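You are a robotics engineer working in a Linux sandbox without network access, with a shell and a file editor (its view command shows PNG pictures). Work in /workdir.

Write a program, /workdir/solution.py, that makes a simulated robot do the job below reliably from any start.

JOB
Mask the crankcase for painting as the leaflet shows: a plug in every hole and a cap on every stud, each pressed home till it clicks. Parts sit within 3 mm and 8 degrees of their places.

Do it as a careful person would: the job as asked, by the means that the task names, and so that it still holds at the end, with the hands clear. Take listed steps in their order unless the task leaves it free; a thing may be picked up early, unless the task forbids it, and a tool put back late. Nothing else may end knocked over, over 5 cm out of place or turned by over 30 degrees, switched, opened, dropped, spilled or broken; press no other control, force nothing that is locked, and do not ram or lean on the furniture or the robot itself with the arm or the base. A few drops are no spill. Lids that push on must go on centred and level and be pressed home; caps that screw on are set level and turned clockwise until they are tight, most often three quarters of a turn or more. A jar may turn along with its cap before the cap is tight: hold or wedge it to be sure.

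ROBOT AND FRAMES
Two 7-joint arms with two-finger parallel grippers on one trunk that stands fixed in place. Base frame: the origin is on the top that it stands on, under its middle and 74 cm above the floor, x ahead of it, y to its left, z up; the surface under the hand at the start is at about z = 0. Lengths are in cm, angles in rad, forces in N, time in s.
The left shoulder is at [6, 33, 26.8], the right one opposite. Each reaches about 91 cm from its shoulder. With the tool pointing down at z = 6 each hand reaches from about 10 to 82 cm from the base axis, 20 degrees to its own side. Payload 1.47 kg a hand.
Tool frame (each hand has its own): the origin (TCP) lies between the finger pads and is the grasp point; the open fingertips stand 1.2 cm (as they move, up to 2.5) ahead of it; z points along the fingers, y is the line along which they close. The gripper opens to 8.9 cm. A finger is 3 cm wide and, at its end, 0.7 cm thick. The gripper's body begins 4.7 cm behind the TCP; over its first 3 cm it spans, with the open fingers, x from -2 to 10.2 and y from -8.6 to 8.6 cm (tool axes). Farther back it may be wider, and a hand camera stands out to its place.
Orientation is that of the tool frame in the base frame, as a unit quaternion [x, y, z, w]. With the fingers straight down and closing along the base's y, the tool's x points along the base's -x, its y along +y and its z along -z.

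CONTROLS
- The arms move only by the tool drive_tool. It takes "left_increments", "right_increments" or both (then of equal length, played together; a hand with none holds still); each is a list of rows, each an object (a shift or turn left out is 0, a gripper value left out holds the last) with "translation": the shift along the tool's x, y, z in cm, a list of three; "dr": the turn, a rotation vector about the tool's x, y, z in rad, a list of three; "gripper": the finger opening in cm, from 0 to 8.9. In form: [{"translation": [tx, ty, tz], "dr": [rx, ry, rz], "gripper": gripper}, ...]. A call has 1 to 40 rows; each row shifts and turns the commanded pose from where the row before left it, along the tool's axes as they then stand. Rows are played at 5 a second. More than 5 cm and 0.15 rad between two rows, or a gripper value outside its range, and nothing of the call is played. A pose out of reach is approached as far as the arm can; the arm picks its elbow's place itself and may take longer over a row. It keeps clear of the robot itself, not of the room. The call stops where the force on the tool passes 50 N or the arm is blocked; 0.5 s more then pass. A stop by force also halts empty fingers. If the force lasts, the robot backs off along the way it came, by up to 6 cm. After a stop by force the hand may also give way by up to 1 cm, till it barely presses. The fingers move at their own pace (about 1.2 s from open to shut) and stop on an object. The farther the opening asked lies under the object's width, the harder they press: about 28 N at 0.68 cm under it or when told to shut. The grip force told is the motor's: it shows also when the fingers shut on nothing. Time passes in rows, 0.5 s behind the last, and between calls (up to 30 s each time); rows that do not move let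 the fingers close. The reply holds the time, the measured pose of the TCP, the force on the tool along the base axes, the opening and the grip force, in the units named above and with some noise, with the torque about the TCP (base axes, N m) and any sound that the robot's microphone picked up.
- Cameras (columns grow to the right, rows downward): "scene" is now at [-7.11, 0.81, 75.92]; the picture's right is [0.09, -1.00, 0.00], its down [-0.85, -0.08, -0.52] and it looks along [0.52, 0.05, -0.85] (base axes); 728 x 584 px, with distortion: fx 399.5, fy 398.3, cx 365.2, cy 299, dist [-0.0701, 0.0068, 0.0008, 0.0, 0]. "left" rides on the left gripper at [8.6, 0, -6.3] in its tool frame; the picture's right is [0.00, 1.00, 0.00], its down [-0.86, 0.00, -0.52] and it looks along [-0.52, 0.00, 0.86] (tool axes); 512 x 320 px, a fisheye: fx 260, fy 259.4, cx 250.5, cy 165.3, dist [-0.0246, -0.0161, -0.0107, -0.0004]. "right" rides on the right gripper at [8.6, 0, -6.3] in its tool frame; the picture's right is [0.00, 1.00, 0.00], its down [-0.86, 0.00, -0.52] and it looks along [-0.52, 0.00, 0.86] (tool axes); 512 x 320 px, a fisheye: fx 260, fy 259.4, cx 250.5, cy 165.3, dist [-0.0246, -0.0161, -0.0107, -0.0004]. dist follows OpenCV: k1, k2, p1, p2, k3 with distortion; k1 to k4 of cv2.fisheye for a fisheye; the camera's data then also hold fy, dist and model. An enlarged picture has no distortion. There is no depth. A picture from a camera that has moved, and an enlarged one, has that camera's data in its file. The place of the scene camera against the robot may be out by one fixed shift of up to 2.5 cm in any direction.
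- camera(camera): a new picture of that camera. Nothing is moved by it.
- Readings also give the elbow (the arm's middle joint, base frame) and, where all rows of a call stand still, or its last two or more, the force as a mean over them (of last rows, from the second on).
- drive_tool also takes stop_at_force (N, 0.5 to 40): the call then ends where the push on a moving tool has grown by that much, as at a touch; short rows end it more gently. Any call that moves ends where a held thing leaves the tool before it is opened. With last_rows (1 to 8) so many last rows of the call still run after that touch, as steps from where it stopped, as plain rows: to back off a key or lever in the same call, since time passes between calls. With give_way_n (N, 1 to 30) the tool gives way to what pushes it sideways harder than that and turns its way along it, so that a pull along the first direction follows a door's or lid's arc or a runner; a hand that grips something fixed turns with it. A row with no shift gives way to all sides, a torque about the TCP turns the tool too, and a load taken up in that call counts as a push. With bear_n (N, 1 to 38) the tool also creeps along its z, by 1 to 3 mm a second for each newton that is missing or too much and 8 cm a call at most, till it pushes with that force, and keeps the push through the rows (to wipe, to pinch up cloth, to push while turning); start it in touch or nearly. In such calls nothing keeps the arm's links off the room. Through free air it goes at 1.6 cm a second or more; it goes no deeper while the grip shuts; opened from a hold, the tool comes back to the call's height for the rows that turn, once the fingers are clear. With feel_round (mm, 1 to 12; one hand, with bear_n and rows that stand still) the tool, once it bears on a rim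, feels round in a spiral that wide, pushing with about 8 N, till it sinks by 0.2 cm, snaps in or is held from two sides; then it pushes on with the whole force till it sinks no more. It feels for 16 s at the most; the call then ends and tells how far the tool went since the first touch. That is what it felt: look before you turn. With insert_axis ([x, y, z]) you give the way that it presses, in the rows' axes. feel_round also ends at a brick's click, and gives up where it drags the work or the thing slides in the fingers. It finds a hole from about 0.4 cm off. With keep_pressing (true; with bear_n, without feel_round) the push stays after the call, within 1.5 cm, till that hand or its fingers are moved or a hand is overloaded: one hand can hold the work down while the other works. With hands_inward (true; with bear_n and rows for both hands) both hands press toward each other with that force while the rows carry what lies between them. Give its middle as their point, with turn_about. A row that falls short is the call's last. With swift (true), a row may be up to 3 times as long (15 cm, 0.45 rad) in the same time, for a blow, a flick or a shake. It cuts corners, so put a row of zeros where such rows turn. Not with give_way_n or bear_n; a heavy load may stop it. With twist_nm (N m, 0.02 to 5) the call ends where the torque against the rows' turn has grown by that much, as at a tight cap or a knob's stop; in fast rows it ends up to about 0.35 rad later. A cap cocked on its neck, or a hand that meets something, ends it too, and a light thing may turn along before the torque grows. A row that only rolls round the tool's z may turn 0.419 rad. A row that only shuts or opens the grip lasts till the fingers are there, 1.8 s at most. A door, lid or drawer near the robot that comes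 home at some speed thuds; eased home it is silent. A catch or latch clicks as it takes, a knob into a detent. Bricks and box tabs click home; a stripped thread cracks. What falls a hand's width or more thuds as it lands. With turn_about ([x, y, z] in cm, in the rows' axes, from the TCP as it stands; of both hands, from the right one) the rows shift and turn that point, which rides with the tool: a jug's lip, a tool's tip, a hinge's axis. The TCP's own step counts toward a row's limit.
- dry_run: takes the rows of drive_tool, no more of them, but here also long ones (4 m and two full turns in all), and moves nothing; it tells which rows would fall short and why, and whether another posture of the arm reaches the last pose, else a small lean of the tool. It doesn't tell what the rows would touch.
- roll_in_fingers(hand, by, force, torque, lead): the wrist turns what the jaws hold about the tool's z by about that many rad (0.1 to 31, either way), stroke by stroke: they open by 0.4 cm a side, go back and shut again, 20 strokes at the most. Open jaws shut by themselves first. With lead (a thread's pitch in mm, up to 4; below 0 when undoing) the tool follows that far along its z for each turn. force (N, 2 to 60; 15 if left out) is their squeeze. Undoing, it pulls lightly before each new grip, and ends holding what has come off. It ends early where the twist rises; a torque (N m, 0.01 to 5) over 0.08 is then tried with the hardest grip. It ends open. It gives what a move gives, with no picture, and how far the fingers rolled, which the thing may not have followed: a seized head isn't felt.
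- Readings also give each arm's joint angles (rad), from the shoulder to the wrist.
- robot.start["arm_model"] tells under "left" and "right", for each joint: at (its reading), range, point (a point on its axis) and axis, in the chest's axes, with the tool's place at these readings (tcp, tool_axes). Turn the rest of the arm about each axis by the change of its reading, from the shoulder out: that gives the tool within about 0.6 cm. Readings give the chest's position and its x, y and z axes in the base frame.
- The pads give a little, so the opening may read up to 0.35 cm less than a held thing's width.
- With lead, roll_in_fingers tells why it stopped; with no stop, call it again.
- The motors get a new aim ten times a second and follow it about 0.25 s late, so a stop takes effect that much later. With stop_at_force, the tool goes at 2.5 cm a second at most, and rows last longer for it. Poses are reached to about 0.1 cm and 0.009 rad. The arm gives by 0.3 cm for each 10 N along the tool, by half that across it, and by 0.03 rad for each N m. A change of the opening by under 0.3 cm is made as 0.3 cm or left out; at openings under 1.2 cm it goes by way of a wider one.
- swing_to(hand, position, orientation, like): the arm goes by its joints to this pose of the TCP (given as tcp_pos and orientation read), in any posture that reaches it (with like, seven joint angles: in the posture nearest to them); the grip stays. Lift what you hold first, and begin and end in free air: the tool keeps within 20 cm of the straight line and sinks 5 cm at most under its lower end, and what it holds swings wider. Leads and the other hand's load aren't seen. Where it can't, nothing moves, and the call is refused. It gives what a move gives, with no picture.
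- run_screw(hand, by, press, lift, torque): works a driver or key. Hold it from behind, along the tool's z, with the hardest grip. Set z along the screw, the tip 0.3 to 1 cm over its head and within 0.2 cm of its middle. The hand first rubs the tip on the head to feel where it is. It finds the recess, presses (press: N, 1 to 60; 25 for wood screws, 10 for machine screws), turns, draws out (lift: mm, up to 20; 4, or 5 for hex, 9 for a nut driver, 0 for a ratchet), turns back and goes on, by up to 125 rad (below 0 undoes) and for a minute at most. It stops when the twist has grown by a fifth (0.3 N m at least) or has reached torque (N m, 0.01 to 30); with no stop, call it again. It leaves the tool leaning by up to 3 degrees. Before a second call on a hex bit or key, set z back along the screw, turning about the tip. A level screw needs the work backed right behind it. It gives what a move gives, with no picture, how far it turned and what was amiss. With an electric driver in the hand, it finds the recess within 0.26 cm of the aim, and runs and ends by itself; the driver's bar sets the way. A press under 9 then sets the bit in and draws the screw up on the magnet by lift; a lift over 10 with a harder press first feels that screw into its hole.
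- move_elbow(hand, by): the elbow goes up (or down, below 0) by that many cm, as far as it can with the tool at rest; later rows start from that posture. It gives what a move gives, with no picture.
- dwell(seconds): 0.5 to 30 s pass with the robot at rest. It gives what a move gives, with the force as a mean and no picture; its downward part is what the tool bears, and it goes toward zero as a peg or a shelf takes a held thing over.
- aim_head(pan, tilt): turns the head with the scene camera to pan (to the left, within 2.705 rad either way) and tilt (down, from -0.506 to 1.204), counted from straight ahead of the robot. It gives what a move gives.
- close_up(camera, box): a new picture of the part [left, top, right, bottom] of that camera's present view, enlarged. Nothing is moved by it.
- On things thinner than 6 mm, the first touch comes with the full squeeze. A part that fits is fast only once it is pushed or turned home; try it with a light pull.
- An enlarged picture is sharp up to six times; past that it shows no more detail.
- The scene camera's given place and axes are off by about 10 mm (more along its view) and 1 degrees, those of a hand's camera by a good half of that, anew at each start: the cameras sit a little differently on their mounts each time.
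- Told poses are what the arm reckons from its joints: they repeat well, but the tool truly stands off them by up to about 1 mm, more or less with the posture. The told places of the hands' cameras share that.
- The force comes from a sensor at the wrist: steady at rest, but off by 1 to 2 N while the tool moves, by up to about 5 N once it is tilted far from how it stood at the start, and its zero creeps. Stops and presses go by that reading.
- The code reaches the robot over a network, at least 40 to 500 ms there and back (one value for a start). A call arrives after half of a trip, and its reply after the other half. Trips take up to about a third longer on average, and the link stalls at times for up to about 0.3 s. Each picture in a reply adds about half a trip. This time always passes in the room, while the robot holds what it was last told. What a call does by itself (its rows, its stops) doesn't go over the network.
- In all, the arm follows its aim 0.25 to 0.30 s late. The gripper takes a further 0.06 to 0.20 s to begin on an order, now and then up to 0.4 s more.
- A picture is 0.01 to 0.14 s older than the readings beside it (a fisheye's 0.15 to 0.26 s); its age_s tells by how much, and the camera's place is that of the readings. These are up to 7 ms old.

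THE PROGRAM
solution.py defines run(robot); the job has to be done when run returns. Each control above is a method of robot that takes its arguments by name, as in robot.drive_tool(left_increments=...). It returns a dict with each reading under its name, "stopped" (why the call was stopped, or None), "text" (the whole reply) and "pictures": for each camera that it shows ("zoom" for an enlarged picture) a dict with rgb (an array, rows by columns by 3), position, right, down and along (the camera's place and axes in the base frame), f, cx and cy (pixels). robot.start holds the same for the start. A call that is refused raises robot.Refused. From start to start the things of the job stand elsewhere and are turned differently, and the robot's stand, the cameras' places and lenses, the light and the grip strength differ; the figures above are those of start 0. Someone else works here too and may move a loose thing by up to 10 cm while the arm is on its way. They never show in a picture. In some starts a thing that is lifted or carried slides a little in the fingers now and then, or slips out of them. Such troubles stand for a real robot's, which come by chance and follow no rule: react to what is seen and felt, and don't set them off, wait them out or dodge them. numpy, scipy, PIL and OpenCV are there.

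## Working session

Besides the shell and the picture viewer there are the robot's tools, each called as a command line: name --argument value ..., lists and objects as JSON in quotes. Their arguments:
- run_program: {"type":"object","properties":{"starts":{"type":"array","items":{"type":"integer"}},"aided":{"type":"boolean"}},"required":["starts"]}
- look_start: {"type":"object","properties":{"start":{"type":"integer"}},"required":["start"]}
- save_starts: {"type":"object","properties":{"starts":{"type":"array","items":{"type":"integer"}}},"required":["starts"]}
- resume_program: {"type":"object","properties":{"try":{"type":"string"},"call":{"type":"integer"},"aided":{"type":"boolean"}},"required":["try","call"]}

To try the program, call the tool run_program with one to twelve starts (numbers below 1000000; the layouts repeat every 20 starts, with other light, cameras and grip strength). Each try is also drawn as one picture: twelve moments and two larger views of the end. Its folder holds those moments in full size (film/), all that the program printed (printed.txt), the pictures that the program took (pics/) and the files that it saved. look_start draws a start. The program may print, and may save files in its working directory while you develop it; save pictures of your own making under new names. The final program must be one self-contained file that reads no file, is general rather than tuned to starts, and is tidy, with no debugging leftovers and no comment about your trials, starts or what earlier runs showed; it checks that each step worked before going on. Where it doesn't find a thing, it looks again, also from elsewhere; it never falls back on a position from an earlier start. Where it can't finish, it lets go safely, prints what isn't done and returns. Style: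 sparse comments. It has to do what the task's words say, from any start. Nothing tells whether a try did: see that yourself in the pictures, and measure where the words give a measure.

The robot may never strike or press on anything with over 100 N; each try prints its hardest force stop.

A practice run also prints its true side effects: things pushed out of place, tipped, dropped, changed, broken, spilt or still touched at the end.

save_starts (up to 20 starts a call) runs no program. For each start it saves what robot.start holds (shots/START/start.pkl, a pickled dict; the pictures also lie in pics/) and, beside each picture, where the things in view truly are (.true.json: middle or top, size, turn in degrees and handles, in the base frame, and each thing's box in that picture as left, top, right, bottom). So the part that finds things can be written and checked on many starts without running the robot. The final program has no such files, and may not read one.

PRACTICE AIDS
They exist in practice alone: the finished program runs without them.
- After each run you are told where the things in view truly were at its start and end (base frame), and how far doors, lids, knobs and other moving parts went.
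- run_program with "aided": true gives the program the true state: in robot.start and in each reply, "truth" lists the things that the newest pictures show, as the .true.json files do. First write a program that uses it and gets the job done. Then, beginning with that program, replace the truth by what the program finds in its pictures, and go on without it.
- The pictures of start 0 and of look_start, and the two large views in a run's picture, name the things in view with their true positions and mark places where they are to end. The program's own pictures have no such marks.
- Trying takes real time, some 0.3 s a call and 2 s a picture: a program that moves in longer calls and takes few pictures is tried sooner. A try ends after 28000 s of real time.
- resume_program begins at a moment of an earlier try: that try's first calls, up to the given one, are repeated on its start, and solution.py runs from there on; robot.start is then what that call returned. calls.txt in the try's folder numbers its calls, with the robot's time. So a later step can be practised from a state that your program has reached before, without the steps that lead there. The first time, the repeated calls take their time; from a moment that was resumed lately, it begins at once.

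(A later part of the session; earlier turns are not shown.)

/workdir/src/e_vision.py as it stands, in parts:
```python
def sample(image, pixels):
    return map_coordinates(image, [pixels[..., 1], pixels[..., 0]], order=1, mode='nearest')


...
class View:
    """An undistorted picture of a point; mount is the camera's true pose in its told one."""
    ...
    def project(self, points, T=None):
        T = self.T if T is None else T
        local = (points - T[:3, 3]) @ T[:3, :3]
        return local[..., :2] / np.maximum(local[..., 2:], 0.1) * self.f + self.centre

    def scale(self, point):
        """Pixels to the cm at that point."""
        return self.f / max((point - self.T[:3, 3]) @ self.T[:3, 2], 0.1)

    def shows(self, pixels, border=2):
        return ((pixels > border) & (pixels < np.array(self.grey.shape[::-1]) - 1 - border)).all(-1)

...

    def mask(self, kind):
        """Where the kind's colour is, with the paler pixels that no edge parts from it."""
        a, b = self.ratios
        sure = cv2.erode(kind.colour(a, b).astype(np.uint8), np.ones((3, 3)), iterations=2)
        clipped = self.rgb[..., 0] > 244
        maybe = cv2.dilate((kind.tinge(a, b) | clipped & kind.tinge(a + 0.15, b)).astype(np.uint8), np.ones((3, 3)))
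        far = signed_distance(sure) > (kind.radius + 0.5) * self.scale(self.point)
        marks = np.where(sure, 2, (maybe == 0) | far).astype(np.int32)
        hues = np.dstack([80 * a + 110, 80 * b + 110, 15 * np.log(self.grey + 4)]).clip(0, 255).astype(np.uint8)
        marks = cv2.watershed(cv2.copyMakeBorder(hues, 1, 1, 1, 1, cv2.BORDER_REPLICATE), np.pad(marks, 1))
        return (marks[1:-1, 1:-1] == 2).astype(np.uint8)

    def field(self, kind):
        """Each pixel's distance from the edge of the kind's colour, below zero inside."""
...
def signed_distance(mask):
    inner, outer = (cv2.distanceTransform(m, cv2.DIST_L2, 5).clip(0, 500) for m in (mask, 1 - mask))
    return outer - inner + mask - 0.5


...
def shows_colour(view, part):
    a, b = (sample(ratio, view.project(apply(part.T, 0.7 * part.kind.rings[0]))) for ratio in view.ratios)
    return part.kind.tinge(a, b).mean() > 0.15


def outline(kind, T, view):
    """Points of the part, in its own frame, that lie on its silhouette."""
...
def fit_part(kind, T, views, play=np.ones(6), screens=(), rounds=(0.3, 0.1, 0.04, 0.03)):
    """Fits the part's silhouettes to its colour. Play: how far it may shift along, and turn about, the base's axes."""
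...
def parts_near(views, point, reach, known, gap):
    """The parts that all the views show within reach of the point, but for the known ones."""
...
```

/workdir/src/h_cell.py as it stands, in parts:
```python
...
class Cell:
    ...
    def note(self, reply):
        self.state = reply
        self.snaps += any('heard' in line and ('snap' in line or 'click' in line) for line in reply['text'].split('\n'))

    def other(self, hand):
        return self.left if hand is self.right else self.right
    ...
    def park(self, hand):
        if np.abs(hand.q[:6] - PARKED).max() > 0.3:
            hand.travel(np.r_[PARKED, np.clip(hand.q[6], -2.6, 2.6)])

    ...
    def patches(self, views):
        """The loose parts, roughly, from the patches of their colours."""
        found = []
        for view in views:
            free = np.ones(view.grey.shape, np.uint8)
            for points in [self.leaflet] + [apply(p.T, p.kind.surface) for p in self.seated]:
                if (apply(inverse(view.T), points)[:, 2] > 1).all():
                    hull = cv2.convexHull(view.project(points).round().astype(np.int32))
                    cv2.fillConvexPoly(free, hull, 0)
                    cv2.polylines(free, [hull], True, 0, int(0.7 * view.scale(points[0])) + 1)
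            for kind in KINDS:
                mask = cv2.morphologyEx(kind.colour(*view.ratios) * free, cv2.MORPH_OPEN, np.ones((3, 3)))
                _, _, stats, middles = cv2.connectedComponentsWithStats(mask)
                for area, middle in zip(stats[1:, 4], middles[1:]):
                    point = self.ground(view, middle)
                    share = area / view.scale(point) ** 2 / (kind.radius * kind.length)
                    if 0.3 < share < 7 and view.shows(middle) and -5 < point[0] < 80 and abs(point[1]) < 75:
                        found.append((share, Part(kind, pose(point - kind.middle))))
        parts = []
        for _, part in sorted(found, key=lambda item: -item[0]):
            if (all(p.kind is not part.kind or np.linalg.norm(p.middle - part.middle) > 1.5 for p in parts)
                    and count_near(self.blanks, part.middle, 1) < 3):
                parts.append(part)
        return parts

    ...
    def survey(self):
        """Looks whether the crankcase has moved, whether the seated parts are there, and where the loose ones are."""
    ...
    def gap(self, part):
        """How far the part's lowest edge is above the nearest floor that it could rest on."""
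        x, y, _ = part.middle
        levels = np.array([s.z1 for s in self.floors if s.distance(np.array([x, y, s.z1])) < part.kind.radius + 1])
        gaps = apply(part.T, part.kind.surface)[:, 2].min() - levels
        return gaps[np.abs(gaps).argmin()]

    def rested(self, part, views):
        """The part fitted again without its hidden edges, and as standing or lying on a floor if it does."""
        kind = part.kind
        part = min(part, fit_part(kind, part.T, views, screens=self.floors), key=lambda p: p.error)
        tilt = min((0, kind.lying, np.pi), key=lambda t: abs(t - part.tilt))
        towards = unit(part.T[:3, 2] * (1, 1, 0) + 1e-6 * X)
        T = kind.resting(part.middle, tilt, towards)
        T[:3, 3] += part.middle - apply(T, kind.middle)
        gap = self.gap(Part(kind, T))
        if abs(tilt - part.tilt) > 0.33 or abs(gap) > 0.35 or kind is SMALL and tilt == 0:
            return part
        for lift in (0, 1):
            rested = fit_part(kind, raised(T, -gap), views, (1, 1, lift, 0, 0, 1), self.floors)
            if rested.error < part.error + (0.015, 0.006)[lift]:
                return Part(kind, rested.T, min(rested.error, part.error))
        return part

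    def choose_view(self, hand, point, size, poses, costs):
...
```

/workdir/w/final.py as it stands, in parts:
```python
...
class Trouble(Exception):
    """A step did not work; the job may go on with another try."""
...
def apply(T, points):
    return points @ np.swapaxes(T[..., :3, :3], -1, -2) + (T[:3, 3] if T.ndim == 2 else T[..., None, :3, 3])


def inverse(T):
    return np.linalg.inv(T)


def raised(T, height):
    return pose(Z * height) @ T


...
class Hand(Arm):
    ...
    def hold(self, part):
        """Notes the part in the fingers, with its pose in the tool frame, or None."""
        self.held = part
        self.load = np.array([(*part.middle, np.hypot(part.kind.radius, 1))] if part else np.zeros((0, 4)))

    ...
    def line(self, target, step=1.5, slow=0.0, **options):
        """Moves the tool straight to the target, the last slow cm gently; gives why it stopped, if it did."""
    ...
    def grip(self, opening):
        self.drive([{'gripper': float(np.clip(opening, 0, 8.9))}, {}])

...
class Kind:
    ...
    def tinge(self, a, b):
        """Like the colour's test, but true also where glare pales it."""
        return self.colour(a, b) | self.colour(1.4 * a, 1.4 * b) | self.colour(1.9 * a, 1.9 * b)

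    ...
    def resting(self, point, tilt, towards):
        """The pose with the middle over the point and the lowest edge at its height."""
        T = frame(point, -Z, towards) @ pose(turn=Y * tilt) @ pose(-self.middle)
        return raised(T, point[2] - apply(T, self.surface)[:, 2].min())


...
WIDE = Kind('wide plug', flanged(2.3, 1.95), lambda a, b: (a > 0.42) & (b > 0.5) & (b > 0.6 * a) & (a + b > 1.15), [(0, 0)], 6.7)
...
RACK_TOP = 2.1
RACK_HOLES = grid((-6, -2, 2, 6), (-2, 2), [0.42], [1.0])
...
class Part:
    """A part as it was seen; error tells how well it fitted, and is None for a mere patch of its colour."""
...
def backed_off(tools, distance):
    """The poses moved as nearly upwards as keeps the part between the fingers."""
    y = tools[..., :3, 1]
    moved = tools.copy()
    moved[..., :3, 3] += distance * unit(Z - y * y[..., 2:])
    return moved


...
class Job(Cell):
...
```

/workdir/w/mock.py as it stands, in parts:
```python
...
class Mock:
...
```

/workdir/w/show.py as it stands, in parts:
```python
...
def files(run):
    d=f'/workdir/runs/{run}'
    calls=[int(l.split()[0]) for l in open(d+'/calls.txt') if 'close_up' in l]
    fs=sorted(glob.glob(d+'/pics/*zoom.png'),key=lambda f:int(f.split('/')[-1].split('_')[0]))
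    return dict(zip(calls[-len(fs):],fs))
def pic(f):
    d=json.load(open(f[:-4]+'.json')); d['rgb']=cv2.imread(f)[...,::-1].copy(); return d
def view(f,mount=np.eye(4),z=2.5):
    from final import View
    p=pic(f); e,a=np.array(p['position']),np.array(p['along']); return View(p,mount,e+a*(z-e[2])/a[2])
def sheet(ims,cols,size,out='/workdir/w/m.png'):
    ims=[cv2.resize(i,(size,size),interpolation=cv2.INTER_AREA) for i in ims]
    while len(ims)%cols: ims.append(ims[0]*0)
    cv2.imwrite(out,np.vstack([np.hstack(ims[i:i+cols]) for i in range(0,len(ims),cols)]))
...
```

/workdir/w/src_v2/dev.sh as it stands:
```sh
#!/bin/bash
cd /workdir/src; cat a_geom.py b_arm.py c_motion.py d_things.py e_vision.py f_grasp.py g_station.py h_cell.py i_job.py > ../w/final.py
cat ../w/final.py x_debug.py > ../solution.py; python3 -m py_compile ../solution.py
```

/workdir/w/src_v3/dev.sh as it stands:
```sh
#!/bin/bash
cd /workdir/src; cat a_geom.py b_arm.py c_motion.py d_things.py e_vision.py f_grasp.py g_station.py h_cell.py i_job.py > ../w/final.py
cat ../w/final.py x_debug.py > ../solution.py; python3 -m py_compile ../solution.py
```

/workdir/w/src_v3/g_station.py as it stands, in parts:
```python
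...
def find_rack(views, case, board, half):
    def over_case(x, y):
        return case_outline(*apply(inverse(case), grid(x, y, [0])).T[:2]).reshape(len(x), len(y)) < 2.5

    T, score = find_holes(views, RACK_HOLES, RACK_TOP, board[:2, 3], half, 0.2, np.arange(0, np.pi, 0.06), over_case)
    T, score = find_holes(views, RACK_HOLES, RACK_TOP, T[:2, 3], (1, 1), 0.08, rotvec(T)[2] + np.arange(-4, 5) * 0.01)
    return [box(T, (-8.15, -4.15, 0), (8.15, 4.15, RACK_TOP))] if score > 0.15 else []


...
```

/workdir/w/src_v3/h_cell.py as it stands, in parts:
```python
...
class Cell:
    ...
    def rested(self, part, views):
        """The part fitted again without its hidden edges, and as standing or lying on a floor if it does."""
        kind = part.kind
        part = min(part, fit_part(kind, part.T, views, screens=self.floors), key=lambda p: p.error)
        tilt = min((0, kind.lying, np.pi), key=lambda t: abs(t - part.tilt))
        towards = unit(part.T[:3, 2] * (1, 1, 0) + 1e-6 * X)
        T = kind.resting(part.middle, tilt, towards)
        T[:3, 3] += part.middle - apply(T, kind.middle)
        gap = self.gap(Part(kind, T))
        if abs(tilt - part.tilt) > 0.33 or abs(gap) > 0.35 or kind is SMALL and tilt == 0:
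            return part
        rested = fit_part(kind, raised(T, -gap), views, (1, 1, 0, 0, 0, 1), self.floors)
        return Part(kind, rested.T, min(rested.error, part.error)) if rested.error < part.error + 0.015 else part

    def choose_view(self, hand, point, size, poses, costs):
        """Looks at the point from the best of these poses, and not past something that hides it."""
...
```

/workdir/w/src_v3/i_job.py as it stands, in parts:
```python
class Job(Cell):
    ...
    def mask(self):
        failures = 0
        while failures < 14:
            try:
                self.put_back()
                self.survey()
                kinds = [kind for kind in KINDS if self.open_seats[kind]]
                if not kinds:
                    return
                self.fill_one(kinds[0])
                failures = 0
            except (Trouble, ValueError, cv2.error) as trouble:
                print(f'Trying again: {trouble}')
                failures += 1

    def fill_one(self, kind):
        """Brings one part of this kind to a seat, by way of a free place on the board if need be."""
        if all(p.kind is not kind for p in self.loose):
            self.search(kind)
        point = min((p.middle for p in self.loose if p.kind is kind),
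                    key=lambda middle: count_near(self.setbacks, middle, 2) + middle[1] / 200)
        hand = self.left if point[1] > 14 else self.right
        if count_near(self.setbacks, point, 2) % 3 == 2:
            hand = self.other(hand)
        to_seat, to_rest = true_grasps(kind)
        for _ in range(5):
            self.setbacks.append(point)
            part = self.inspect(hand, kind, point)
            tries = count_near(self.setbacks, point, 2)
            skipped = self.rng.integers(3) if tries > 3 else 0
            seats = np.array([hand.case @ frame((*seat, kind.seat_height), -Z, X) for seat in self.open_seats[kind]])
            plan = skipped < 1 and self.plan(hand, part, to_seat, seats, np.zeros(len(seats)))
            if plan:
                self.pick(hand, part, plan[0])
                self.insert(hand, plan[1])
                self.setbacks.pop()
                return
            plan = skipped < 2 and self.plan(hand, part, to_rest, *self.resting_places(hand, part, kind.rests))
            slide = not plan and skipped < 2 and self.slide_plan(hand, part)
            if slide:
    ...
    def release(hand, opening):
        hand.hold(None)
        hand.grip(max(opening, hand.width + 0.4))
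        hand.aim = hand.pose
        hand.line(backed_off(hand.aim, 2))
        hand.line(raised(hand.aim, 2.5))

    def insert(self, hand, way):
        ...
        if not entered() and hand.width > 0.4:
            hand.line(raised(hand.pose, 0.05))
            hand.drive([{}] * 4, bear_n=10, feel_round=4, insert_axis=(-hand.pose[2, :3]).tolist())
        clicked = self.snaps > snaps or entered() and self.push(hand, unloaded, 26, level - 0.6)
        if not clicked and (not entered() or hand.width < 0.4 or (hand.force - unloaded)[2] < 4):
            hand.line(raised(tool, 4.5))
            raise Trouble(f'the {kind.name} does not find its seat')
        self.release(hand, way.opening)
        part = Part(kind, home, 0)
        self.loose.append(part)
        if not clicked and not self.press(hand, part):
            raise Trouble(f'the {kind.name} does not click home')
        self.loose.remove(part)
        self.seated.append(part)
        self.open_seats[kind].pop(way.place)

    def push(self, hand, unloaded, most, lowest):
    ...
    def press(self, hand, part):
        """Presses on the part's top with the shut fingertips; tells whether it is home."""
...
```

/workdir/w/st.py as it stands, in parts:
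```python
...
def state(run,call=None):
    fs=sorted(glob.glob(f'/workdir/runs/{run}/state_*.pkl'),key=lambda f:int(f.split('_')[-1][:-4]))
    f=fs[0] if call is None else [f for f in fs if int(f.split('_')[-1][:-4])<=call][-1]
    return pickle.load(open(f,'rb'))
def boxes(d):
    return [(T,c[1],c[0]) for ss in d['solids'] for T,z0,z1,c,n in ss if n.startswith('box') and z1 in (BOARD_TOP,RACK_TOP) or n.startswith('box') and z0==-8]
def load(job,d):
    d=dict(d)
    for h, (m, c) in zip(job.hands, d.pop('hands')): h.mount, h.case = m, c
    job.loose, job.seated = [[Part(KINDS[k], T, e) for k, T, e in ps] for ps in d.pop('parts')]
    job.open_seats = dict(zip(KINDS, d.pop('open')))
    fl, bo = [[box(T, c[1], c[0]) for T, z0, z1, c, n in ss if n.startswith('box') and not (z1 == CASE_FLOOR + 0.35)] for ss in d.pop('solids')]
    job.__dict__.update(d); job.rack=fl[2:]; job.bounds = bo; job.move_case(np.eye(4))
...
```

View /workdir/w/m.png

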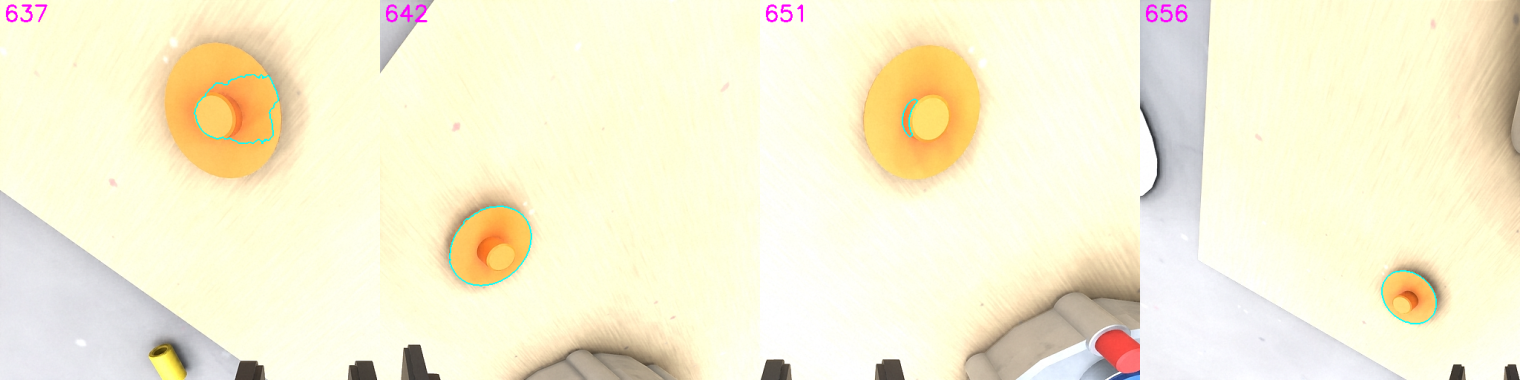

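```bash
cd /workdir/src; python3 - <<'E'
def sub(f,a,b):
    s=open(f).read(); assert s.count(a)==1,(f,a,s.count(a)); open(f,'w').write(s.replace(a,b))
sub('e_vision.py',"""    def mask(self, kind):
""","""    def coloured(self, test):
        \"\"\"Where the colour passes the test, allowing for red that the camera has clipped.\"\"\"
        a, b = self.ratios
        return (test(a, b) | (self.rgb[..., 0] > 244) & test(a + 0.15, b)).astype(np.uint8)

    def mask(self, kind):
""")
sub('e_vision.py',"""        sure = cv2.erode(kind.colour(a, b).astype(np.uint8), np.ones((3, 3)), iterations=2)
        clipped = self.rgb[..., 0] > 244
        maybe = cv2.dilate((kind.tinge(a, b) | clipped & kind.tinge(a + 0.15, b)).astype(np.uint8), np.ones((3, 3)))
        far = signed_distance(sure) > (kind.radius + 0.5) * self.scale(self.point)
""","""        sure = cv2.erode(self.coloured(kind.colour), np.ones((3, 3)), iterations=2)
        maybe = cv2.dilate(self.coloured(kind.tinge), np.ones((3, 3)))
        far = signed_distance(sure) > max(kind.radius + 0.5, 1.5 * kind.radius) * self.scale(self.point)
""")
sub('e_vision.py',"""    a, b = (sample(ratio, view.project(apply(part.T, 0.7 * part.kind.rings[0]))) for ratio in view.ratios)
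    return part.kind.tinge(a, b).mean() > 0.15
""","""    return sample(view.coloured(part.kind.tinge), view.project(apply(part.T, 0.7 * part.kind.rings[0]))).mean() > 0.15
""")
sub('h_cell.py',"kind.colour(*view.ratios) * free","view.coloured(kind.colour) * free")
E
./dev.sh; cd ../w; cat > t32.py <<'E'
from st import *
from mock import Mock
ims=[]
for run,call,point in [('021_start24',615,[47.33,-31.28,2.1]),('021_start26',728,[42.19,-42.89,.9]),('021_start26',766,[42.19,-42.89,.9]),('021_start38',642,[30,-28,2.1]),('021_start38',656,[30,-28,2.1])]:
    n=int(run.split('start')[1]); j=Job(Mock(n%20)); F=files(run); load(j,state(run,call)); h=j.hands[0]; point=np.array(point)
    cs=[k for k in F if k<=call][-2:]; views=[View(pic(F[c]),h.mount,point) for c in cs]
    p=[p for p in parts_near(views,point,5,j.seated,j.gap) if p.kind is WIDE][0]
    p2=fit_part(WIDE,p.T,views,screens=j.floors)
    T=WIDE.resting(p.middle,0,X); T[:3,3]+=p.middle-apply(T,WIDE.middle); gap=j.gap(Part(WIDE,T))
    rs=[fit_part(WIDE,raised(T,-gap),views,(1,1,l,0,0,1),j.floors) for l in (0,1)]
    print(run,p.error,p2.error,p.middle,gap,[(r.error,r.middle) for r in rs])
    for v in views:
        im=v.rgb[...,::-1].astype(np.uint8).copy(); im[np.abs(v.field(WIDE))<.7]=(255,255,0)
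        for q in v.project(apply(rs[1].T,outline(WIDE,rs[1].T,v))): cv2.circle(im,tuple(q.round().astype(int).tolist()),1,(255,0,255),-1)
        c=v.project(p.middle).round().astype(int); r=int(3.2*v.scale(p.middle)); im=cv2.copyMakeBorder(im,r,r,r,r,0)[c[1]:c[1]+2*r,c[0]:c[0]+2*r]
        ims.append(im)
sheet(ims,5,320)
E
python3 t32.py
```

```text
021_start24 0.017912933022747567 0.017906355785039674 [ 47.25 -31.18   2.71] 0.1077885729310204 [(np.float64(0.03572378145185267), array([ 47.28, -31.17,   2.6 ])), (np.float64(0.026603098862937286), array([ 47.3 , -31.19,   2.67]))]
021_start26 0.015977511219797073 0.015977714125850473 [ 42.05 -42.81   1.52] 0.12014314522682312 [(np.float64(0.03527394819919417), array([ 42.07, -42.79,   1.4 ])), (np.float64(0.026796217687005797), array([ 42.09, -42.81,   1.47]))]
021_start26 0.018223004016216807 0.018249988430434863 [ 42.12 -42.92   1.55] 0.15334943968659465 [(np.float64(0.04191429855446241), array([ 42.12, -42.92,   1.4 ])), (np.float64(0.033167484015008075), array([ 42.14, -42.9 ,   1.47]))]
021_start38 0.015091857032321103 0.015091647653874949 [ 30.   -27.85   2.75] 0.15329309382208778 [(np.float64(0.03113883411811535), array([ 30.  , -27.88,   2.6 ])), (np.float64(0.016914470640164114), array([ 30.01, -27.88,   2.71]))]
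021_start38 0.016984243019117943 0.016985124606124665 [ 29.96 -27.91   2.75] 0.146273079947558 [(np.float64(0.030826096254083616), array([ 29.96, -27.87,   2.6 ])), (np.float64(0.019832203500734166), array([ 29.98, -27.87,   2.7 ]))]
```

View /workdir/w/m.png

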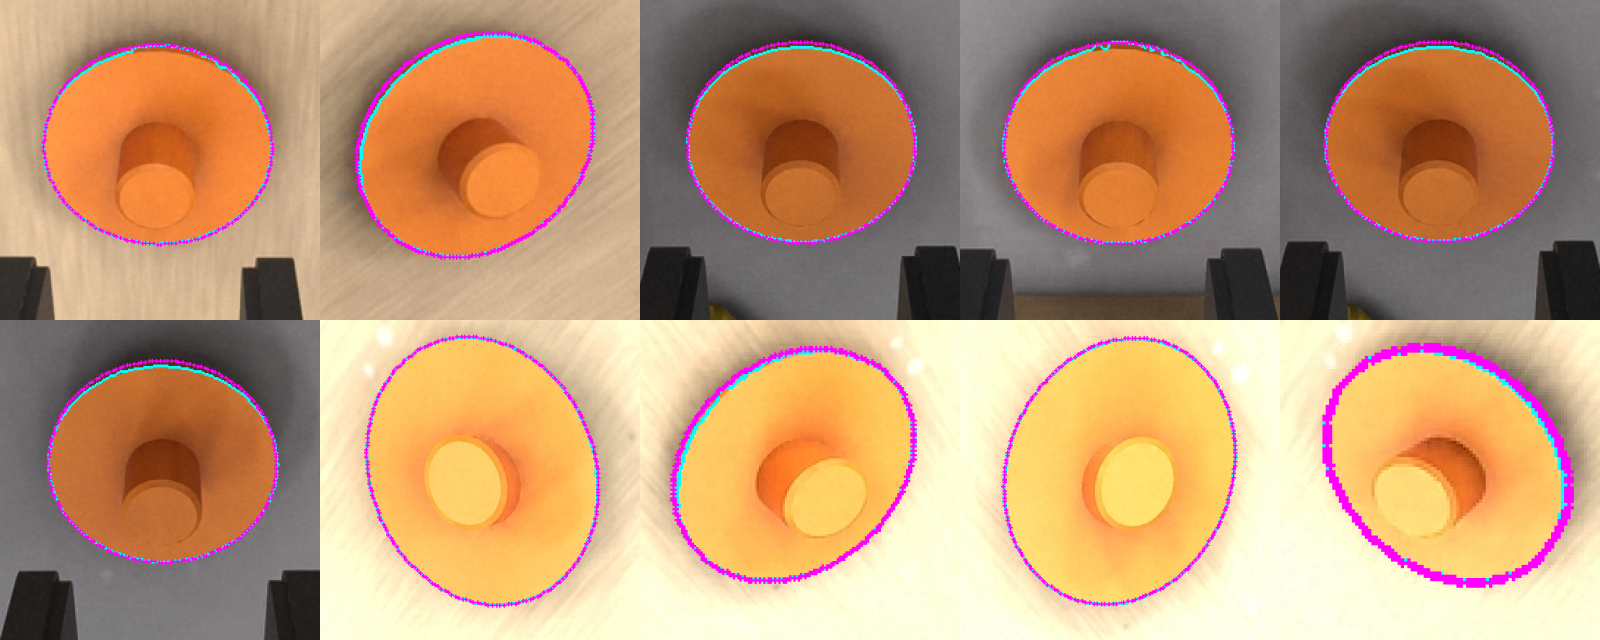

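```bash
cd /workdir/src; python3 - <<'E'
def sub(f,a,b):
    s=open(f).read(); assert s.count(a)==1,(f,a,s.count(a)); open(f,'w').write(s.replace(a,b))
sub('h_cell.py',"""        for lift in (0, 1):
            rested = fit_part(kind, raised(T, -gap), views, (1, 1, lift, 0, 0, 1), self.floors)
            if rested.error < part.error + (0.015, 0.006)[lift]:
                return Part(kind, rested.T, min(rested.error, part.error))
        return part
""","""        rested = fit_part(kind, raised(T, -gap), views, (1, 1, 0, 0, 0, 1), self.floors)
        slack = 0.03 if part.tilt < 0.1 else 0.015
        return Part(kind, rested.T, min(rested.error, part.error)) if rested.error < part.error + slack else part
""")
sub('h_cell.py',"""        self.state = reply
        self.snaps += any('heard' in line and ('snap' in line or 'click' in line) for line in reply['text'].split('\\n'))
""","""        \"\"\"Keeps the readings, and the count of parts that were heard to click home and not to pop loose.\"\"\"
        self.state = reply
        sounds = ' '.join(line for line in reply['text'].split('\\n') if line.startswith('heard'))
        self.snaps += sounds.count('snap') + sounds.count('click') - sounds.count('pop')
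""")
sub('i_job.py',"""                self.survey()
                kinds =""","""                self.survey()
                self.secure()
                kinds =""")
sub('i_job.py',"""    def fill_one(self, kind):
""","""    def secure(self):
        \"\"\"Presses the seated parts again, the latest first, while one of them has popped loose.\"\"\"
        for part in self.seated[::-1]:
            if self.snaps < len(self.seated):
                self.park(self.left)
                self.press(self.right, part)
        self.snaps = len(self.seated)

    def fill_one(self, kind):
""")
sub('i_job.py',"""            plan = skipped < 1 and self.plan(""","""            offsets = np.linalg.norm((seats[:, :3, 3] - part.T[:3, 3]) * (1, 1, 0.4), axis=1)
            if offsets.min() < 0.3 and part.tilt < 0.15 and tries % 2:
                return self.finish(hand, part, offsets.argmin(), seats[offsets.argmin()], False)
            plan = skipped < 1 and self.plan(""")
sub('i_job.py',"""        hand.hold(None)
        hand.grip(max(opening, hand.width + 0.4))
        hand.aim = hand.pose
        hand.line(backed_off(hand.aim, 2))
""","""        \"\"\"Eases the push, lets go and draws back.\"\"\"
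        hand.hold(None)
        hand.line(hand.pose)
        hand.grip(max(opening, hand.width + 0.4))
        hand.line(backed_off(hand.aim, 2))
""")
sub('i_job.py',"""        part = Part(kind, home, 0)
        self.loose.append(part)
        if not clicked and not self.press(hand, part):
            raise Trouble(f'the {kind.name} does not click home')
        self.loose.remove(part)
        self.seated.append(part)
        self.open_seats[kind].pop(way.place)
""","""        self.loose.append(Part(kind, home, 0))
        self.finish(hand, self.loose[-1], way.place, home, clicked)

    def finish(self, hand, part, place, home, clicked):
        \"\"\"Counts the part, which stands in that seat, as seated; one that has not clicked is pressed first.\"\"\"
        part.T = home
        if not clicked and not self.press(hand, part):
            raise Trouble(f'the {part.kind.name} does not click home')
        self.loose.remove(part)
        self.seated.append(part)
        self.open_seats[part.kind].pop(place)
""")
sub('g_station.py',"(-8.15, -4.15, 0), (8.15, 4.15, RACK_TOP)","(-8.2, -4.2, 0), (8.2, 4.2, RACK_TOP)")
E
./dev.sh; cd ../w; python3 t31.py "wide plug"; python3 t31.py "small plug medium plug large plug"; grep -n -B12 -A3 "did not get" ../runs/021_start21/log.txt | cut -c1-220 | head -90
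```

```text
021_start20 627 wide plug old e 0.015 free 0.015 new 0.015 moved [-0. -0. -0.] tilt 25 24.787
021_start21 763 wide plug old e 0.02 free 0.02 new 0.02 moved [ 0. -0.  0.] tilt 0 0.0
021_start22 717 wide plug old e 0.014 free 0.014 new 0.014 moved [-0.  0. -0.] tilt 0 0.0
021_start23 647 wide plug old e 0.013 free 0.013 new 0.013 moved [-0. -0. -0.] tilt 23 23.064
021_start24 615 wide plug old e 0.018 free 0.018 new 0.018 moved [ 0.03  0.01 -0.11] tilt 4 0.0
021_start25 728 wide plug old e 0.021 free 0.021 new 0.021 moved [-0. -0.  0.] tilt 0 0.0
021_start26 728 wide plug old e 0.016 free 0.016 new 0.016 moved [ 0.02  0.02 -0.12] tilt 3 0.0
021_start26 766 wide plug old e 0.018 free 0.018 new 0.018 moved [-0.   -0.   -0.15] tilt 4 0.0
021_start27 848 wide plug old e 0.019 free 0.019 new 0.019 moved [ 0.03 -0.04 -0.12] tilt 4 0.0
021_start29 702 wide plug old e 0.017 free 0.017 new 0.017 moved [ 0.  0. -0.] tilt 3 2.591
021_start32 666 wide plug old e 0.013 free 0.013 new 0.013 moved [ 0. -0.  0.] tilt 0 0.0
021_start35 684 wide plug old e 0.011 free 0.011 new 0.011 moved [ 0. -0.  0.] tilt 0 0.0
021_start38 642 wide plug old e None free 0.015 new 0.015 moved [-0.04 -0.03  0.  ] tilt None 0.0
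021_start38 656 wide plug old e None free 0.017 new 0.017 moved [-0.08 -0.02  0.  ] tilt None 0.0
021_start38 670 wide plug old e 0.011 free 0.011 new 0.011 moved [-0. -0.  0.] tilt 0 0.0
15
021_start20 516 medium plug old e 0.018 free 0.018 new 0.018 moved [-0.    0.01 -0.14] tilt 1 0.0
021_start20 592 large plug old e 0.016 free 0.016 new 0.016 moved [-0.01  0.01 -0.12] tilt 1 0.0
021_start29 552 medium plug old e 0.013 free 0.013 new 0.013 moved [-0.03  0.01 -0.12] tilt 4 0.0
021_start35 617 large plug old e 0.028 free 0.028 new 0.028 moved [ 0.    0.04 -0.13] tilt 3 0.0
021_start38 608 large plug old e 0.023 free 0.023 new 0.023 moved [ 0.01  0.03 -0.13] tilt 4 0.0
218
58-[126 85] plan  0.0s none
59-[126 90] plan  1.7s 
60-      cost 4.01 ang 90 G [-2.15  0.    1.96] w 1.4/1.9 tool [33.01  9.23  3.86] z [-0. -0. -1.] q [ 0.76  0.32  0.25  2.1  -0.11  0.75  1.48] 
61-      cost 2.61 ang 90 G [-2.15  0.    1.96] w 1.4/2.6 tool [43.03  6.18  3.86] z [ 0.  0. -1.] q [ 0.58  0.42  0.25  1.94 -0.14  0.8   1.96]
62-[127 91]   drive r 2 {} [24.13  6.33 12.33] F [0.3 0.1 0.5] w 1.89 0.3  
63-[129 92]   travel r [32.73  9.36  8.32] 0.0s
64-[131 93]   single fit small plug [32.11  9.59  1.9 ] tilt 90 az -23 e 0.007 moved [-0.06  0.02  0.  ]
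65-[132 93]   drive r 2 {'stop_at_force': 8} [32.97  9.19  5.87] F [0.2 0.1 0.6] w 1.89 0.0  
66-[133 94]   drive r 7 {'stop_at_force': 5} [32.99  9.25  4.68] F [ 0.1 -1.   1.9] w 1.83 0.1 stopped in row 3 (right hand): the force on the tool changed by as much as  
67-[134 94]   drive r 2 {} [32.99  9.25  4.7 ] F [-0.1  0.   1.2] w 2.23 0.1  
68-[135 95]   drive r 2 {} [32.93  9.19  6.64] F [0.2 0.1 0.1] w 2.23 0.1  
69-[136 95]   drive r 2 {} [32.95  9.29  9.21] F [0.2 0.3 0.3] w 2.23 0.1  
70:[136 95] fill_one TROUBLE the fingers did not get the small plug
71-[139 97]   travel r [ 19.7  -35.08  48.74] 0.0s
72-[142 98] FOLLOW 0.000 -0.000 -0.000 
73-[142 98] survey 0.3s st(34.2,-28.2) st(44.0,-29.4) st(35.4,-46.0) wi(44.1,-38.8) st(42.4,-25.3) sm(32.6,22.3) sm(31.6,28.4) sm(41.1,21.2) la(28.6,-27.5) sm(26.9,9.7) sm(31.9,9.7) la(39.4,-32.1) sm(45.7,10.9) sm(45.4,1
--
78-[149 102] plan  0.0s none
79-[149 103] plan  1.3s 
80-      cost 4.64 ang 90 G [0.15 0.   2.26] w 1.4/1.9 tool [25.55  9.69  4.08] z [ 0.11 -0.23 -0.97] q [ 0.99  0.35  0.25  2.02 -0.31  1.    1.  ] 
81-      cost 1.76 ang 90 G [0.15 0.   2.26] w 1.4/2.6 tool [21.29 12.16  4.16] z [ 0.  0. -1.] q [ 1.    0.24  0.25  2.2  -0.09  0.72 -2.36]
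82-[150 104]   drive r 2 {} [19.27 11.64 10.67] F [0.1 0.2 0.4] w 1.83 0.0  
83-[151 104]   travel r [25.39 10.15  8.48] 0.0s
84-[153 105]   single fit small plug [27.05  9.75  1.9 ] tilt 90 az 25 e 0.006 moved [-0.01 -0.01  0.  ]
85-[154 106]   drive r 2 {'stop_at_force': 8} [25.37 10.1   6.04] F [0.3 0.2 0.7] w 1.83 0.1  
86-[155 106]   drive r 7 {'stop_at_force': 5} [25.43  9.9   4.99] F [-0.1 -0.4  1.4] w 1.83 0.0 stopped in row 2 (right hand): the force on the tool changed by as much as  
87-[156 107]   drive r 2 {} [25.45  9.89  5.04] F [ 0.3 -0.5  1.7] w 2.23 0.1  
88-[157 108]   drive r 2 {} [25.19 10.4   6.93] F [0.1 0.4 0.4] w 2.23 0.0  
89-[158 108]   drive r 2 {} [25.2  10.3   9.42] F [0.4 0.1 0.1] w 2.23 0.1  
90:[158 108] fill_one TROUBLE the fingers did not get the small plug
91-[161 109]   travel r [ 19.73 -34.99  48.69] 0.0s
92-[164 112] FOLLOW 0.002 0.011 -0.001 
93-[164 112] survey 0.3s st(34.2,-28.2) st(44.0,-29.4) st(35.4,-45.9) wi(44.1,-38.8) st(42.4,-25.3) sm(32.6,22.4) sm(41.1,21.2) sm(31.6,28.4) la(28.6,-27.5) sm(26.9,9.7) sm(31.9,9.7) la(39.4,-32.1) sm(45.7,10.9) sm(45.4,
--
317-[439 296] plan  0.0s none
318-[439 299] plan  1.8s 
319-      cost 4.07 ang 90 G [-2.15  0.    1.96] w 1.4/1.9 tool [33.02  9.21  3.86] z [-0. -0. -1.] q [ 0.76  0.31  0.25  2.1  -0.11  0.75  1.48] 
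320-      cost 2.40 ang 90 G [-2.15  0.    1.96] w 1.4/2.6 tool [43.03  6.18  3.86] z [ 0.  0. -1.] q [ 0.58  0.42  0.25  1.94 -0.14  0.8   1.96]
321-[440 300]   drive r 2 {} [24.41 11.6  10.59] F [-0.1 -0.2  0.5] w 1.89 0.1  
322-[442 301]   travel r [33.04  9.24  8.3 ] 0.0s
323-[444 302]   single fit small plug [32.12  9.59  1.9 ] tilt 90 az -23 e 0.006 moved [-0.07  0.04  0.  ]
324-[445 302]   drive r 2 {'stop_at_force': 8} [32.94  9.28  5.85] F [ 0.1 -0.2  0.3] w 1.89 0.1  
325-[446 303]   drive r 8 {'stop_at_force': 5} [32.94  9.34  4.7 ] F [-0.7 -0.5  1.7] w 1.89 0.1 stopped in row 4 (right hand): the force on the tool changed by as much as  
326-[447 304]   drive r 2 {} [32.97  9.23  4.69] F [-0.3 -0.4  0.4] w 2.29 0.0  
327-[448 305]   drive r 2 {} [32.92  9.2   6.64] F [-0.2 -0.3  0. ] w 2.29 0.0  
328-[449 305]   drive r 2 {} [32.96  9.28  9.15] F [ 0.  -0.1  0.5] w 2.29 0.1  
329:[449 305] fill_one TROUBLE the fingers did not get the small plug
330-[453 307]   travel r [ 19.64 -35.04  48.77] 0.0s
331-[456 309] FOLLOW -0.001 -0.001 -0.000 
332-[456 309] survey 0.3s st(34.2,-28.2) st(44.0,-29.4) st(35.4,-45.9) wi(44.1,-38.8) st(42.4,-25.3) sm(26.9,9.7) la(28.6,-27.5) sm(32.0,9.7) la(39.4,-32.1) me(42.6,26.3) me(27.9,26.3)
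--
337-[463 313] plan  0.0s none
338-[463 315] plan  2.0s 
339-      cost 4.69 ang 90 G [0.15 0.   2.26] w 1.4/1.9 tool [25.58  9.69  4.08] z [ 0.11 -0.23 -0.97] q [ 0.99  0.35  0.25  2.02 -0.31  1.    1.  ] 
340-      cost 1.76 ang 90 G [0.15 0.   2.26] w 1.4/2.6 tool [21.29 12.16  4.16] z [ 0.  0. -1.] q [ 1.    0.24  0.25  2.2  -0.09  0.72 -2.36]
341-[464 316]   drive r 2 {} [19.33 11.61 10.58] F [ 0.1 -0.5  0.8] w 1.89 0.0  
342-[465 316]   travel r [25.36 10.14  8.48] 0.0s
343-[467 317]   single fit small plug [27.06  9.75  1.9 ] tilt 90 az 25 e 0.006 moved [-0.03 -0.02  0.  ]
344-[468 317]   drive r 2 {'stop_at_force': 8} [25.31 10.09  6.07] F [ 0.2 -0.2  0.6] w 1.89 0.1  
345-[469 318]   drive r 7 {'stop_at_force': 5} [25.46  9.9   4.97] F [ 0.1 -0.1  1.9] w 1.83 0.1 stopped in row 2 (right hand): the force on the tool changed by as much as  
346-[470 318]   drive r 2 {} [25.47  9.89  5.01] F [ 0.4 -0.8  2.3] w 2.23 0.1  
347-[471 319]   drive r 2 {} [25.21 10.32  6.94] F [ 0.  -0.5  0.4] w 2.23 0.1  
348-[472 321]   drive r 2 {} [25.21 10.35  9.46] F [ 0.  -0.2  0.8] w 2.23 0.2  
349:[472 321] fill_one TROUBLE the fingers did not get the small plug
350-[475 322]   travel r [ 19.7  -34.98  48.71] 0.0s
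351-[478 324] FOLLOW -0.002 0.000 0.000 
352-[478 324] survey 0.3s st(34.2,-28.2) st(44.0,-29.4) st(35.4,-45.9) wi(44.1,-38.8) st(42.4,-25.3) sm(26.9,9.7) la(28.6,-27.5) sm(32.0,9.7) la(39.4,-32.1) me(42.6,26.3) me(27.9,26.3)
```

```bash
cd /workdir/w; cat > t33.py <<'E'
from st import *
def ov(run,call,side):
    d=state(run,call); F=files(run); call=[k for k in F if k<=call][-1]; p=pic(F[call]); v=View(p,d['hands'][side][0],np.zeros(3)); im=p['rgb'][...,::-1].copy()
    for T,lo,hi in boxes(d):
        c=[(lo[0],lo[1]),(hi[0],lo[1]),(hi[0],hi[1]),(lo[0],hi[1]),(lo[0],lo[1])]
        for a,b in zip(c,c[1:]):
            P=apply(T,np.linspace((*a,hi[2]),(*b,hi[2]),200)); P=P[apply(inverse(v.T),P)[:,2]>2]
            for q in v.project(P):
                if v.shows(q): cv2.circle(im,tuple(q.round().astype(int).tolist()),1,(255,255,0),-1)
        if hi[2]==RACK_TOP:
            for x,y,r,_ in RACK_HOLES:
                for q in v.project(apply(T,np.array([(x+r*np.cos(a),y+r*np.sin(a),RACK_TOP) for a in np.arange(12)*np.pi/6]))):
                    if v.shows(q): cv2.circle(im,tuple(q.round().astype(int).tolist()),1,(255,0,255),-1)
    cv2.putText(im,f'{call}',(5,28),0,1,(255,0,255),2)
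    return im
sheet([ov('021_start21',c,0) for c in (121,126,131,145,149,153)],3,520)
E
python3 t33.py; sed -n 50,58p ../runs/021_start21/log.txt | cut -c1-200; sed -n 352,420p ../runs/021_start21/log.txt | cut -c1-200
```

```text
[114 77]   travel r [ 19.79 -35.03  48.74] 0.0s
[117 79] FOLLOW -0.001 -0.002 -0.003 
[117 79] survey 0.3s st(34.2,-28.2) st(44.0,-29.4) st(35.4,-46.0) wi(44.1,-38.8) st(42.4,-25.3) sm(32.6,22.3) sm(31.6,28.4) sm(41.1,21.2) la(28.5,-27.5) sm(26.9,9.7) sm(31.9,9.7) la(39.4,-32.1) sm(45.
[117 79] ==== fill small plug clock 146.7
[120 81]   travel r [32.09  9.82 10.17] 0.0s
[124 83]   travel r [24.14  6.32 12.33] 0.0s
[126 85] inspect right [31.94  9.67  2.1 ] 0.9s small plug [32.17  9.57  1.9 ] tilt 90 az -23 e 0.013 
      small plug [27.05  9.8   1.9 ] tilt 90 az 25 e 0.03
[126 85] plan  0.0s none
[478 324] survey 0.3s st(34.2,-28.2) st(44.0,-29.4) st(35.4,-45.9) wi(44.1,-38.8) st(42.4,-25.3) sm(26.9,9.7) la(28.6,-27.5) sm(32.0,9.7) la(39.4,-32.1) me(42.6,26.3) me(27.9,26.3)
[478 324] ==== fill small plug clock 649.4
[480 325]   travel l [38.54 13.57 10.62] 0.0s
[483 327]   travel l [35.43  9.68 12.  ] 0.0s
[485 329] inspect left [31.96  9.66  2.1 ] 1.0s small plug [32.21  9.66  2.09] tilt 109 az -24 e 0.033 
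      small plug [27.12  9.88  1.9 ] tilt 90 az 25 e 0.03
[485 329] plan  0.0s none
[485 331] plan  2.1s 
      cost 7.24 ang 135 G [-0.38  0.    3.14] w 1.4/1.9 tool [32.7   9.45  4.34] z [-0.4   0.17 -0.9 ] q [0.41 0.19 0.25 2.23 0.07 1.17 0.21] 
      cost 2.42 ang 135 G [-0.38  0.    3.14] w 1.4/2.6 tool [42.56  6.98  4.73] z [-0.1   0.18 -0.98] q [ 0.41  0.26  0.25  2.11 -0.17  0.98 -0.28]
[486 332]   drive l 2 {} [35.44  9.69 12.  ] F [-0.4  0.   0.2] w 1.89 0.1  
[489 334]   travel l [32.66  9.51  8.86] 0.1s
[491 335]   single fit small plug [32.39  9.57  2.09] tilt 109 az -22 e 0.056 moved [ 0.18 -0.09  0.  ]
[492 335]   drive l 2 {'stop_at_force': 8} [32.82  9.47  6.33] F [-0.8 -0.5  0.7] w 1.89 0.0  
[493 336]   drive l 7 {'stop_at_force': 5} [32.84  9.4   4.39] F [-0.9 -0.8  2. ] w 1.89 0.1  
[494 337]   drive l 2 {} [32.84  9.4   4.38] F [-0.9 -0.4  0.5] w 1.33 27.9  
[495 338]   drive l 2 {'stop_at_force': 9} [32.84  9.41  6.33] F [-1.  -0.3  0.4] w 1.33 28.2  
[496 339]   drive l 2 {} [32.87  9.33  8.88] F [-0.8 -0.5  0.3] w 1.33 27.8  
[499 340]   travel l [42.61  6.98  9.19] 0.1s
[500 342]   drive l 3 {'stop_at_force': 4} [42.54  7.04  5.68] F [-0.5 -0.4  0.2] w 1.33 27.6  
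[501 343]   drive l 12 {'stop_at_force': 3} [42.6   6.97  4.74] F [-0.7 -0.2  2.8] w 1.33 28.0  
[502 344]   drive l 2 {} [42.62  6.96  4.63] F [-0.5 -0.3  0.3] w 2.6 0.1  
[503 344]   drive l 2 {} [42.62  6.97  6.63] F [-0.7 -0.2  0.3] w 2.6 0.0  
[504 345]   drive l 2 {} [42.51  6.98  9.12] F [-0.6 -0.1  0.2] w 2.6 0.1  
[507 346]   travel l [19.69 35.09 48.75] 0.0s
[510 347]   travel r [39.03  6.98 12.18] 0.0s
[514 349]   travel r [35.96 10.9  10.86] 0.0s
[516 351] inspect right [42.65  6.89  2.4 ] 0.7s small plug [42.7   6.84  1.9 ] tilt 90 az -62 e 0.015 
      small plug [27.12  9.88  1.9 ] tilt 90 az 25 e 0.03
[516 351] plan  0.3s 
      cost 3.33 ang 30 G [-1.38  0.    1.63] w 1.4/2.6 tool [41.77  8.58  3.91] z [ 0.41 -0.76 -0.5 ] q [ 1.04  1.01  0.25  1.17 -0.91  1.84  2.49] 
      cost 0.49 ang 30 G [-1.38  0.    1.63] w 1.4/2.6 tool [ 40.38 -14.99   7.12] z [-0.35  0.35 -0.87] q [0.   0.1  0.25 2.29 0.48 1.09 0.74]
[517 351]   drive r 2 {} [35.96 10.89 10.87] F [ 0.  -0.1  0.8] w 2.57 0.0  
[520 353]   travel r [41.75  8.57  8.38] 0.0s
[522 354]   single fit small plug [42.68  6.81  1.9 ] tilt 90 az -62 e 0.006 moved [-0.01 -0.03  0.  ]
[523 354]   drive r 2 {'stop_at_force': 8} [41.74  8.58  5.93] F [-0.2  0.2  1. ] w 2.57 0.1  
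[524 355]   drive r 7 {'stop_at_force': 5} [41.73  8.59  3.87] F [0.  0.2 1. ] w 2.57 0.1  
[525 356]   drive r 2 {} [41.71  8.58  3.85] F [0.1 0.3 0.9] w 1.33 28.2  
[526 357]   drive r 2 {'stop_at_force': 9} [41.78  8.53  5.88] F [0.  0.4 0.7] w 1.33 28.3  
[527 357]   drive r 2 {} [41.78  8.57  8.46] F [0.  0.1 0.7] w 1.33 28.5  
[527 357] insert level [ 40.33 -14.95   7.17]
[531 360]   travel r [ 40.36 -15.01  11.67] 0.1s
[532 361]   drive r 3 {'stop_at_force': 6} [ 40.31 -14.95   8.4 ] F [-0.1 -0.3  0.9] w 1.36 28.0  
[533 363]   drive r 16 {'stop_at_force': 6} [ 40.42 -15.02   7.44] F [ 0.5 -1.   1.7] w 1.36 27.7 stopped in row 16 (right hand): the force on the tool changed by as much as 
[534 364]   drive r 1 {} [ 40.43 -15.     7.42] F [ 0.1 -1.3  7.8] w 1.36 28.0  
[535 364]   drive r 1 {} [ 40.45 -15.     7.41] F [-1.8 -1.8 12.6] w 1.36 27.9  
[536 365]   drive r 1 {} [ 40.47 -14.99   7.38] F [-2.2 -2.3 17.3] w 1.36 27.5  
[537 365]   drive r 1 {} [ 40.47 -15.04   7.29] F [-3.6 -1.7 20.7] w 1.36 28.4  ['heard: snap']
[538 366]   drive r 2 {} [ 40.47 -15.04   7.29] F [0.  0.1 0.4] w 2.57 0.0  
[539 366]   drive r 2 {} [ 40.24 -15.08   8.4 ] F [ 0.2 -0.1  0.4] w 2.57 0.0  
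[540 367]   drive r 2 {} [ 40.27 -14.98  10.95] F [-0.3  0.   1.2] w 2.57 0.0  
[543 368]   travel r [ 19.79 -35.    48.67] 0.0s
[546 370] FOLLOW -0.001 -0.008 0.002 
[546 370] survey 0.3s st(34.2,-28.2) st(44.0,-29.4) st(35.4,-46.0) wi(44.1,-38.8) st(42.4,-25.3) la(28.6,-27.5) sm(26.9,9.7) la(39.4,-32.1) me(42.6,26.3) me(27.9,26.3)
[546 370] ==== fill small plug clock 746.6
[548 371]   travel l [30.34  9.73 11.91] 0.0s
[551 373]   travel l [33.58 13.62 10.65] 0.0s
[553 374] inspect left [26.86  9.73  2.1 ] 0.7s small plug [27.13  9.89  1.9 ] tilt 90 az 25 e 0.031
[553 374] plan  0.0s none
[553 375] plan  1.1s 
      cost 4.92 ang 0 G [-1.2   1.25  2.  ] w 2.5/3.3 tool [27.63  8.79  3.89] z [-0.  0. -1.] q [ 0.61 -0.22  0.25  2.74  0.09  0.62 -0.37] 
      cost 2.51 ang 0 G [-1.2   1.25  2.  ] w 2.5/3.7 tool [41.54  6.36  3.9 ] z [-0. -0. -1.] q [ 0.39  0.15  0.25  2.33 -0.06  0.67 -1.93]
[554 376]   drive l 2 {} [33.59 13.61 10.66] F [-0.3 -0.1  0.4] w 3.29 0.0  
[556 377]   travel l [27.68  8.75  8.4 ] 0.1s
[558 378]   single fit small plug [27.09  9.96  1.9 ] tilt 90 az 25 e 0.007 moved [-0.04  0.07  0.  ]
[559 378]   drive l 2 {'stop_at_force': 8} [27.58  8.84  5.84] F [-0.3  0.   0.2] w 3.29 0.1  
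[560 379]   drive l 7 {'stop_at_force': 5} [27.62  8.84  3.86] F [-0.3 -0.1  0.2] w 3.29 0.0  
[561 379]   drive l 2 {} [27.62  8.84  3.86] F [-0.3 -0.2  0.2] w 2.45 27.5  
[562 380]   drive l 2 {'stop_at_force': 9} [27.58  8.86  5.89] F [-0.3  0.   0.3] w 2.45 27.5  
```

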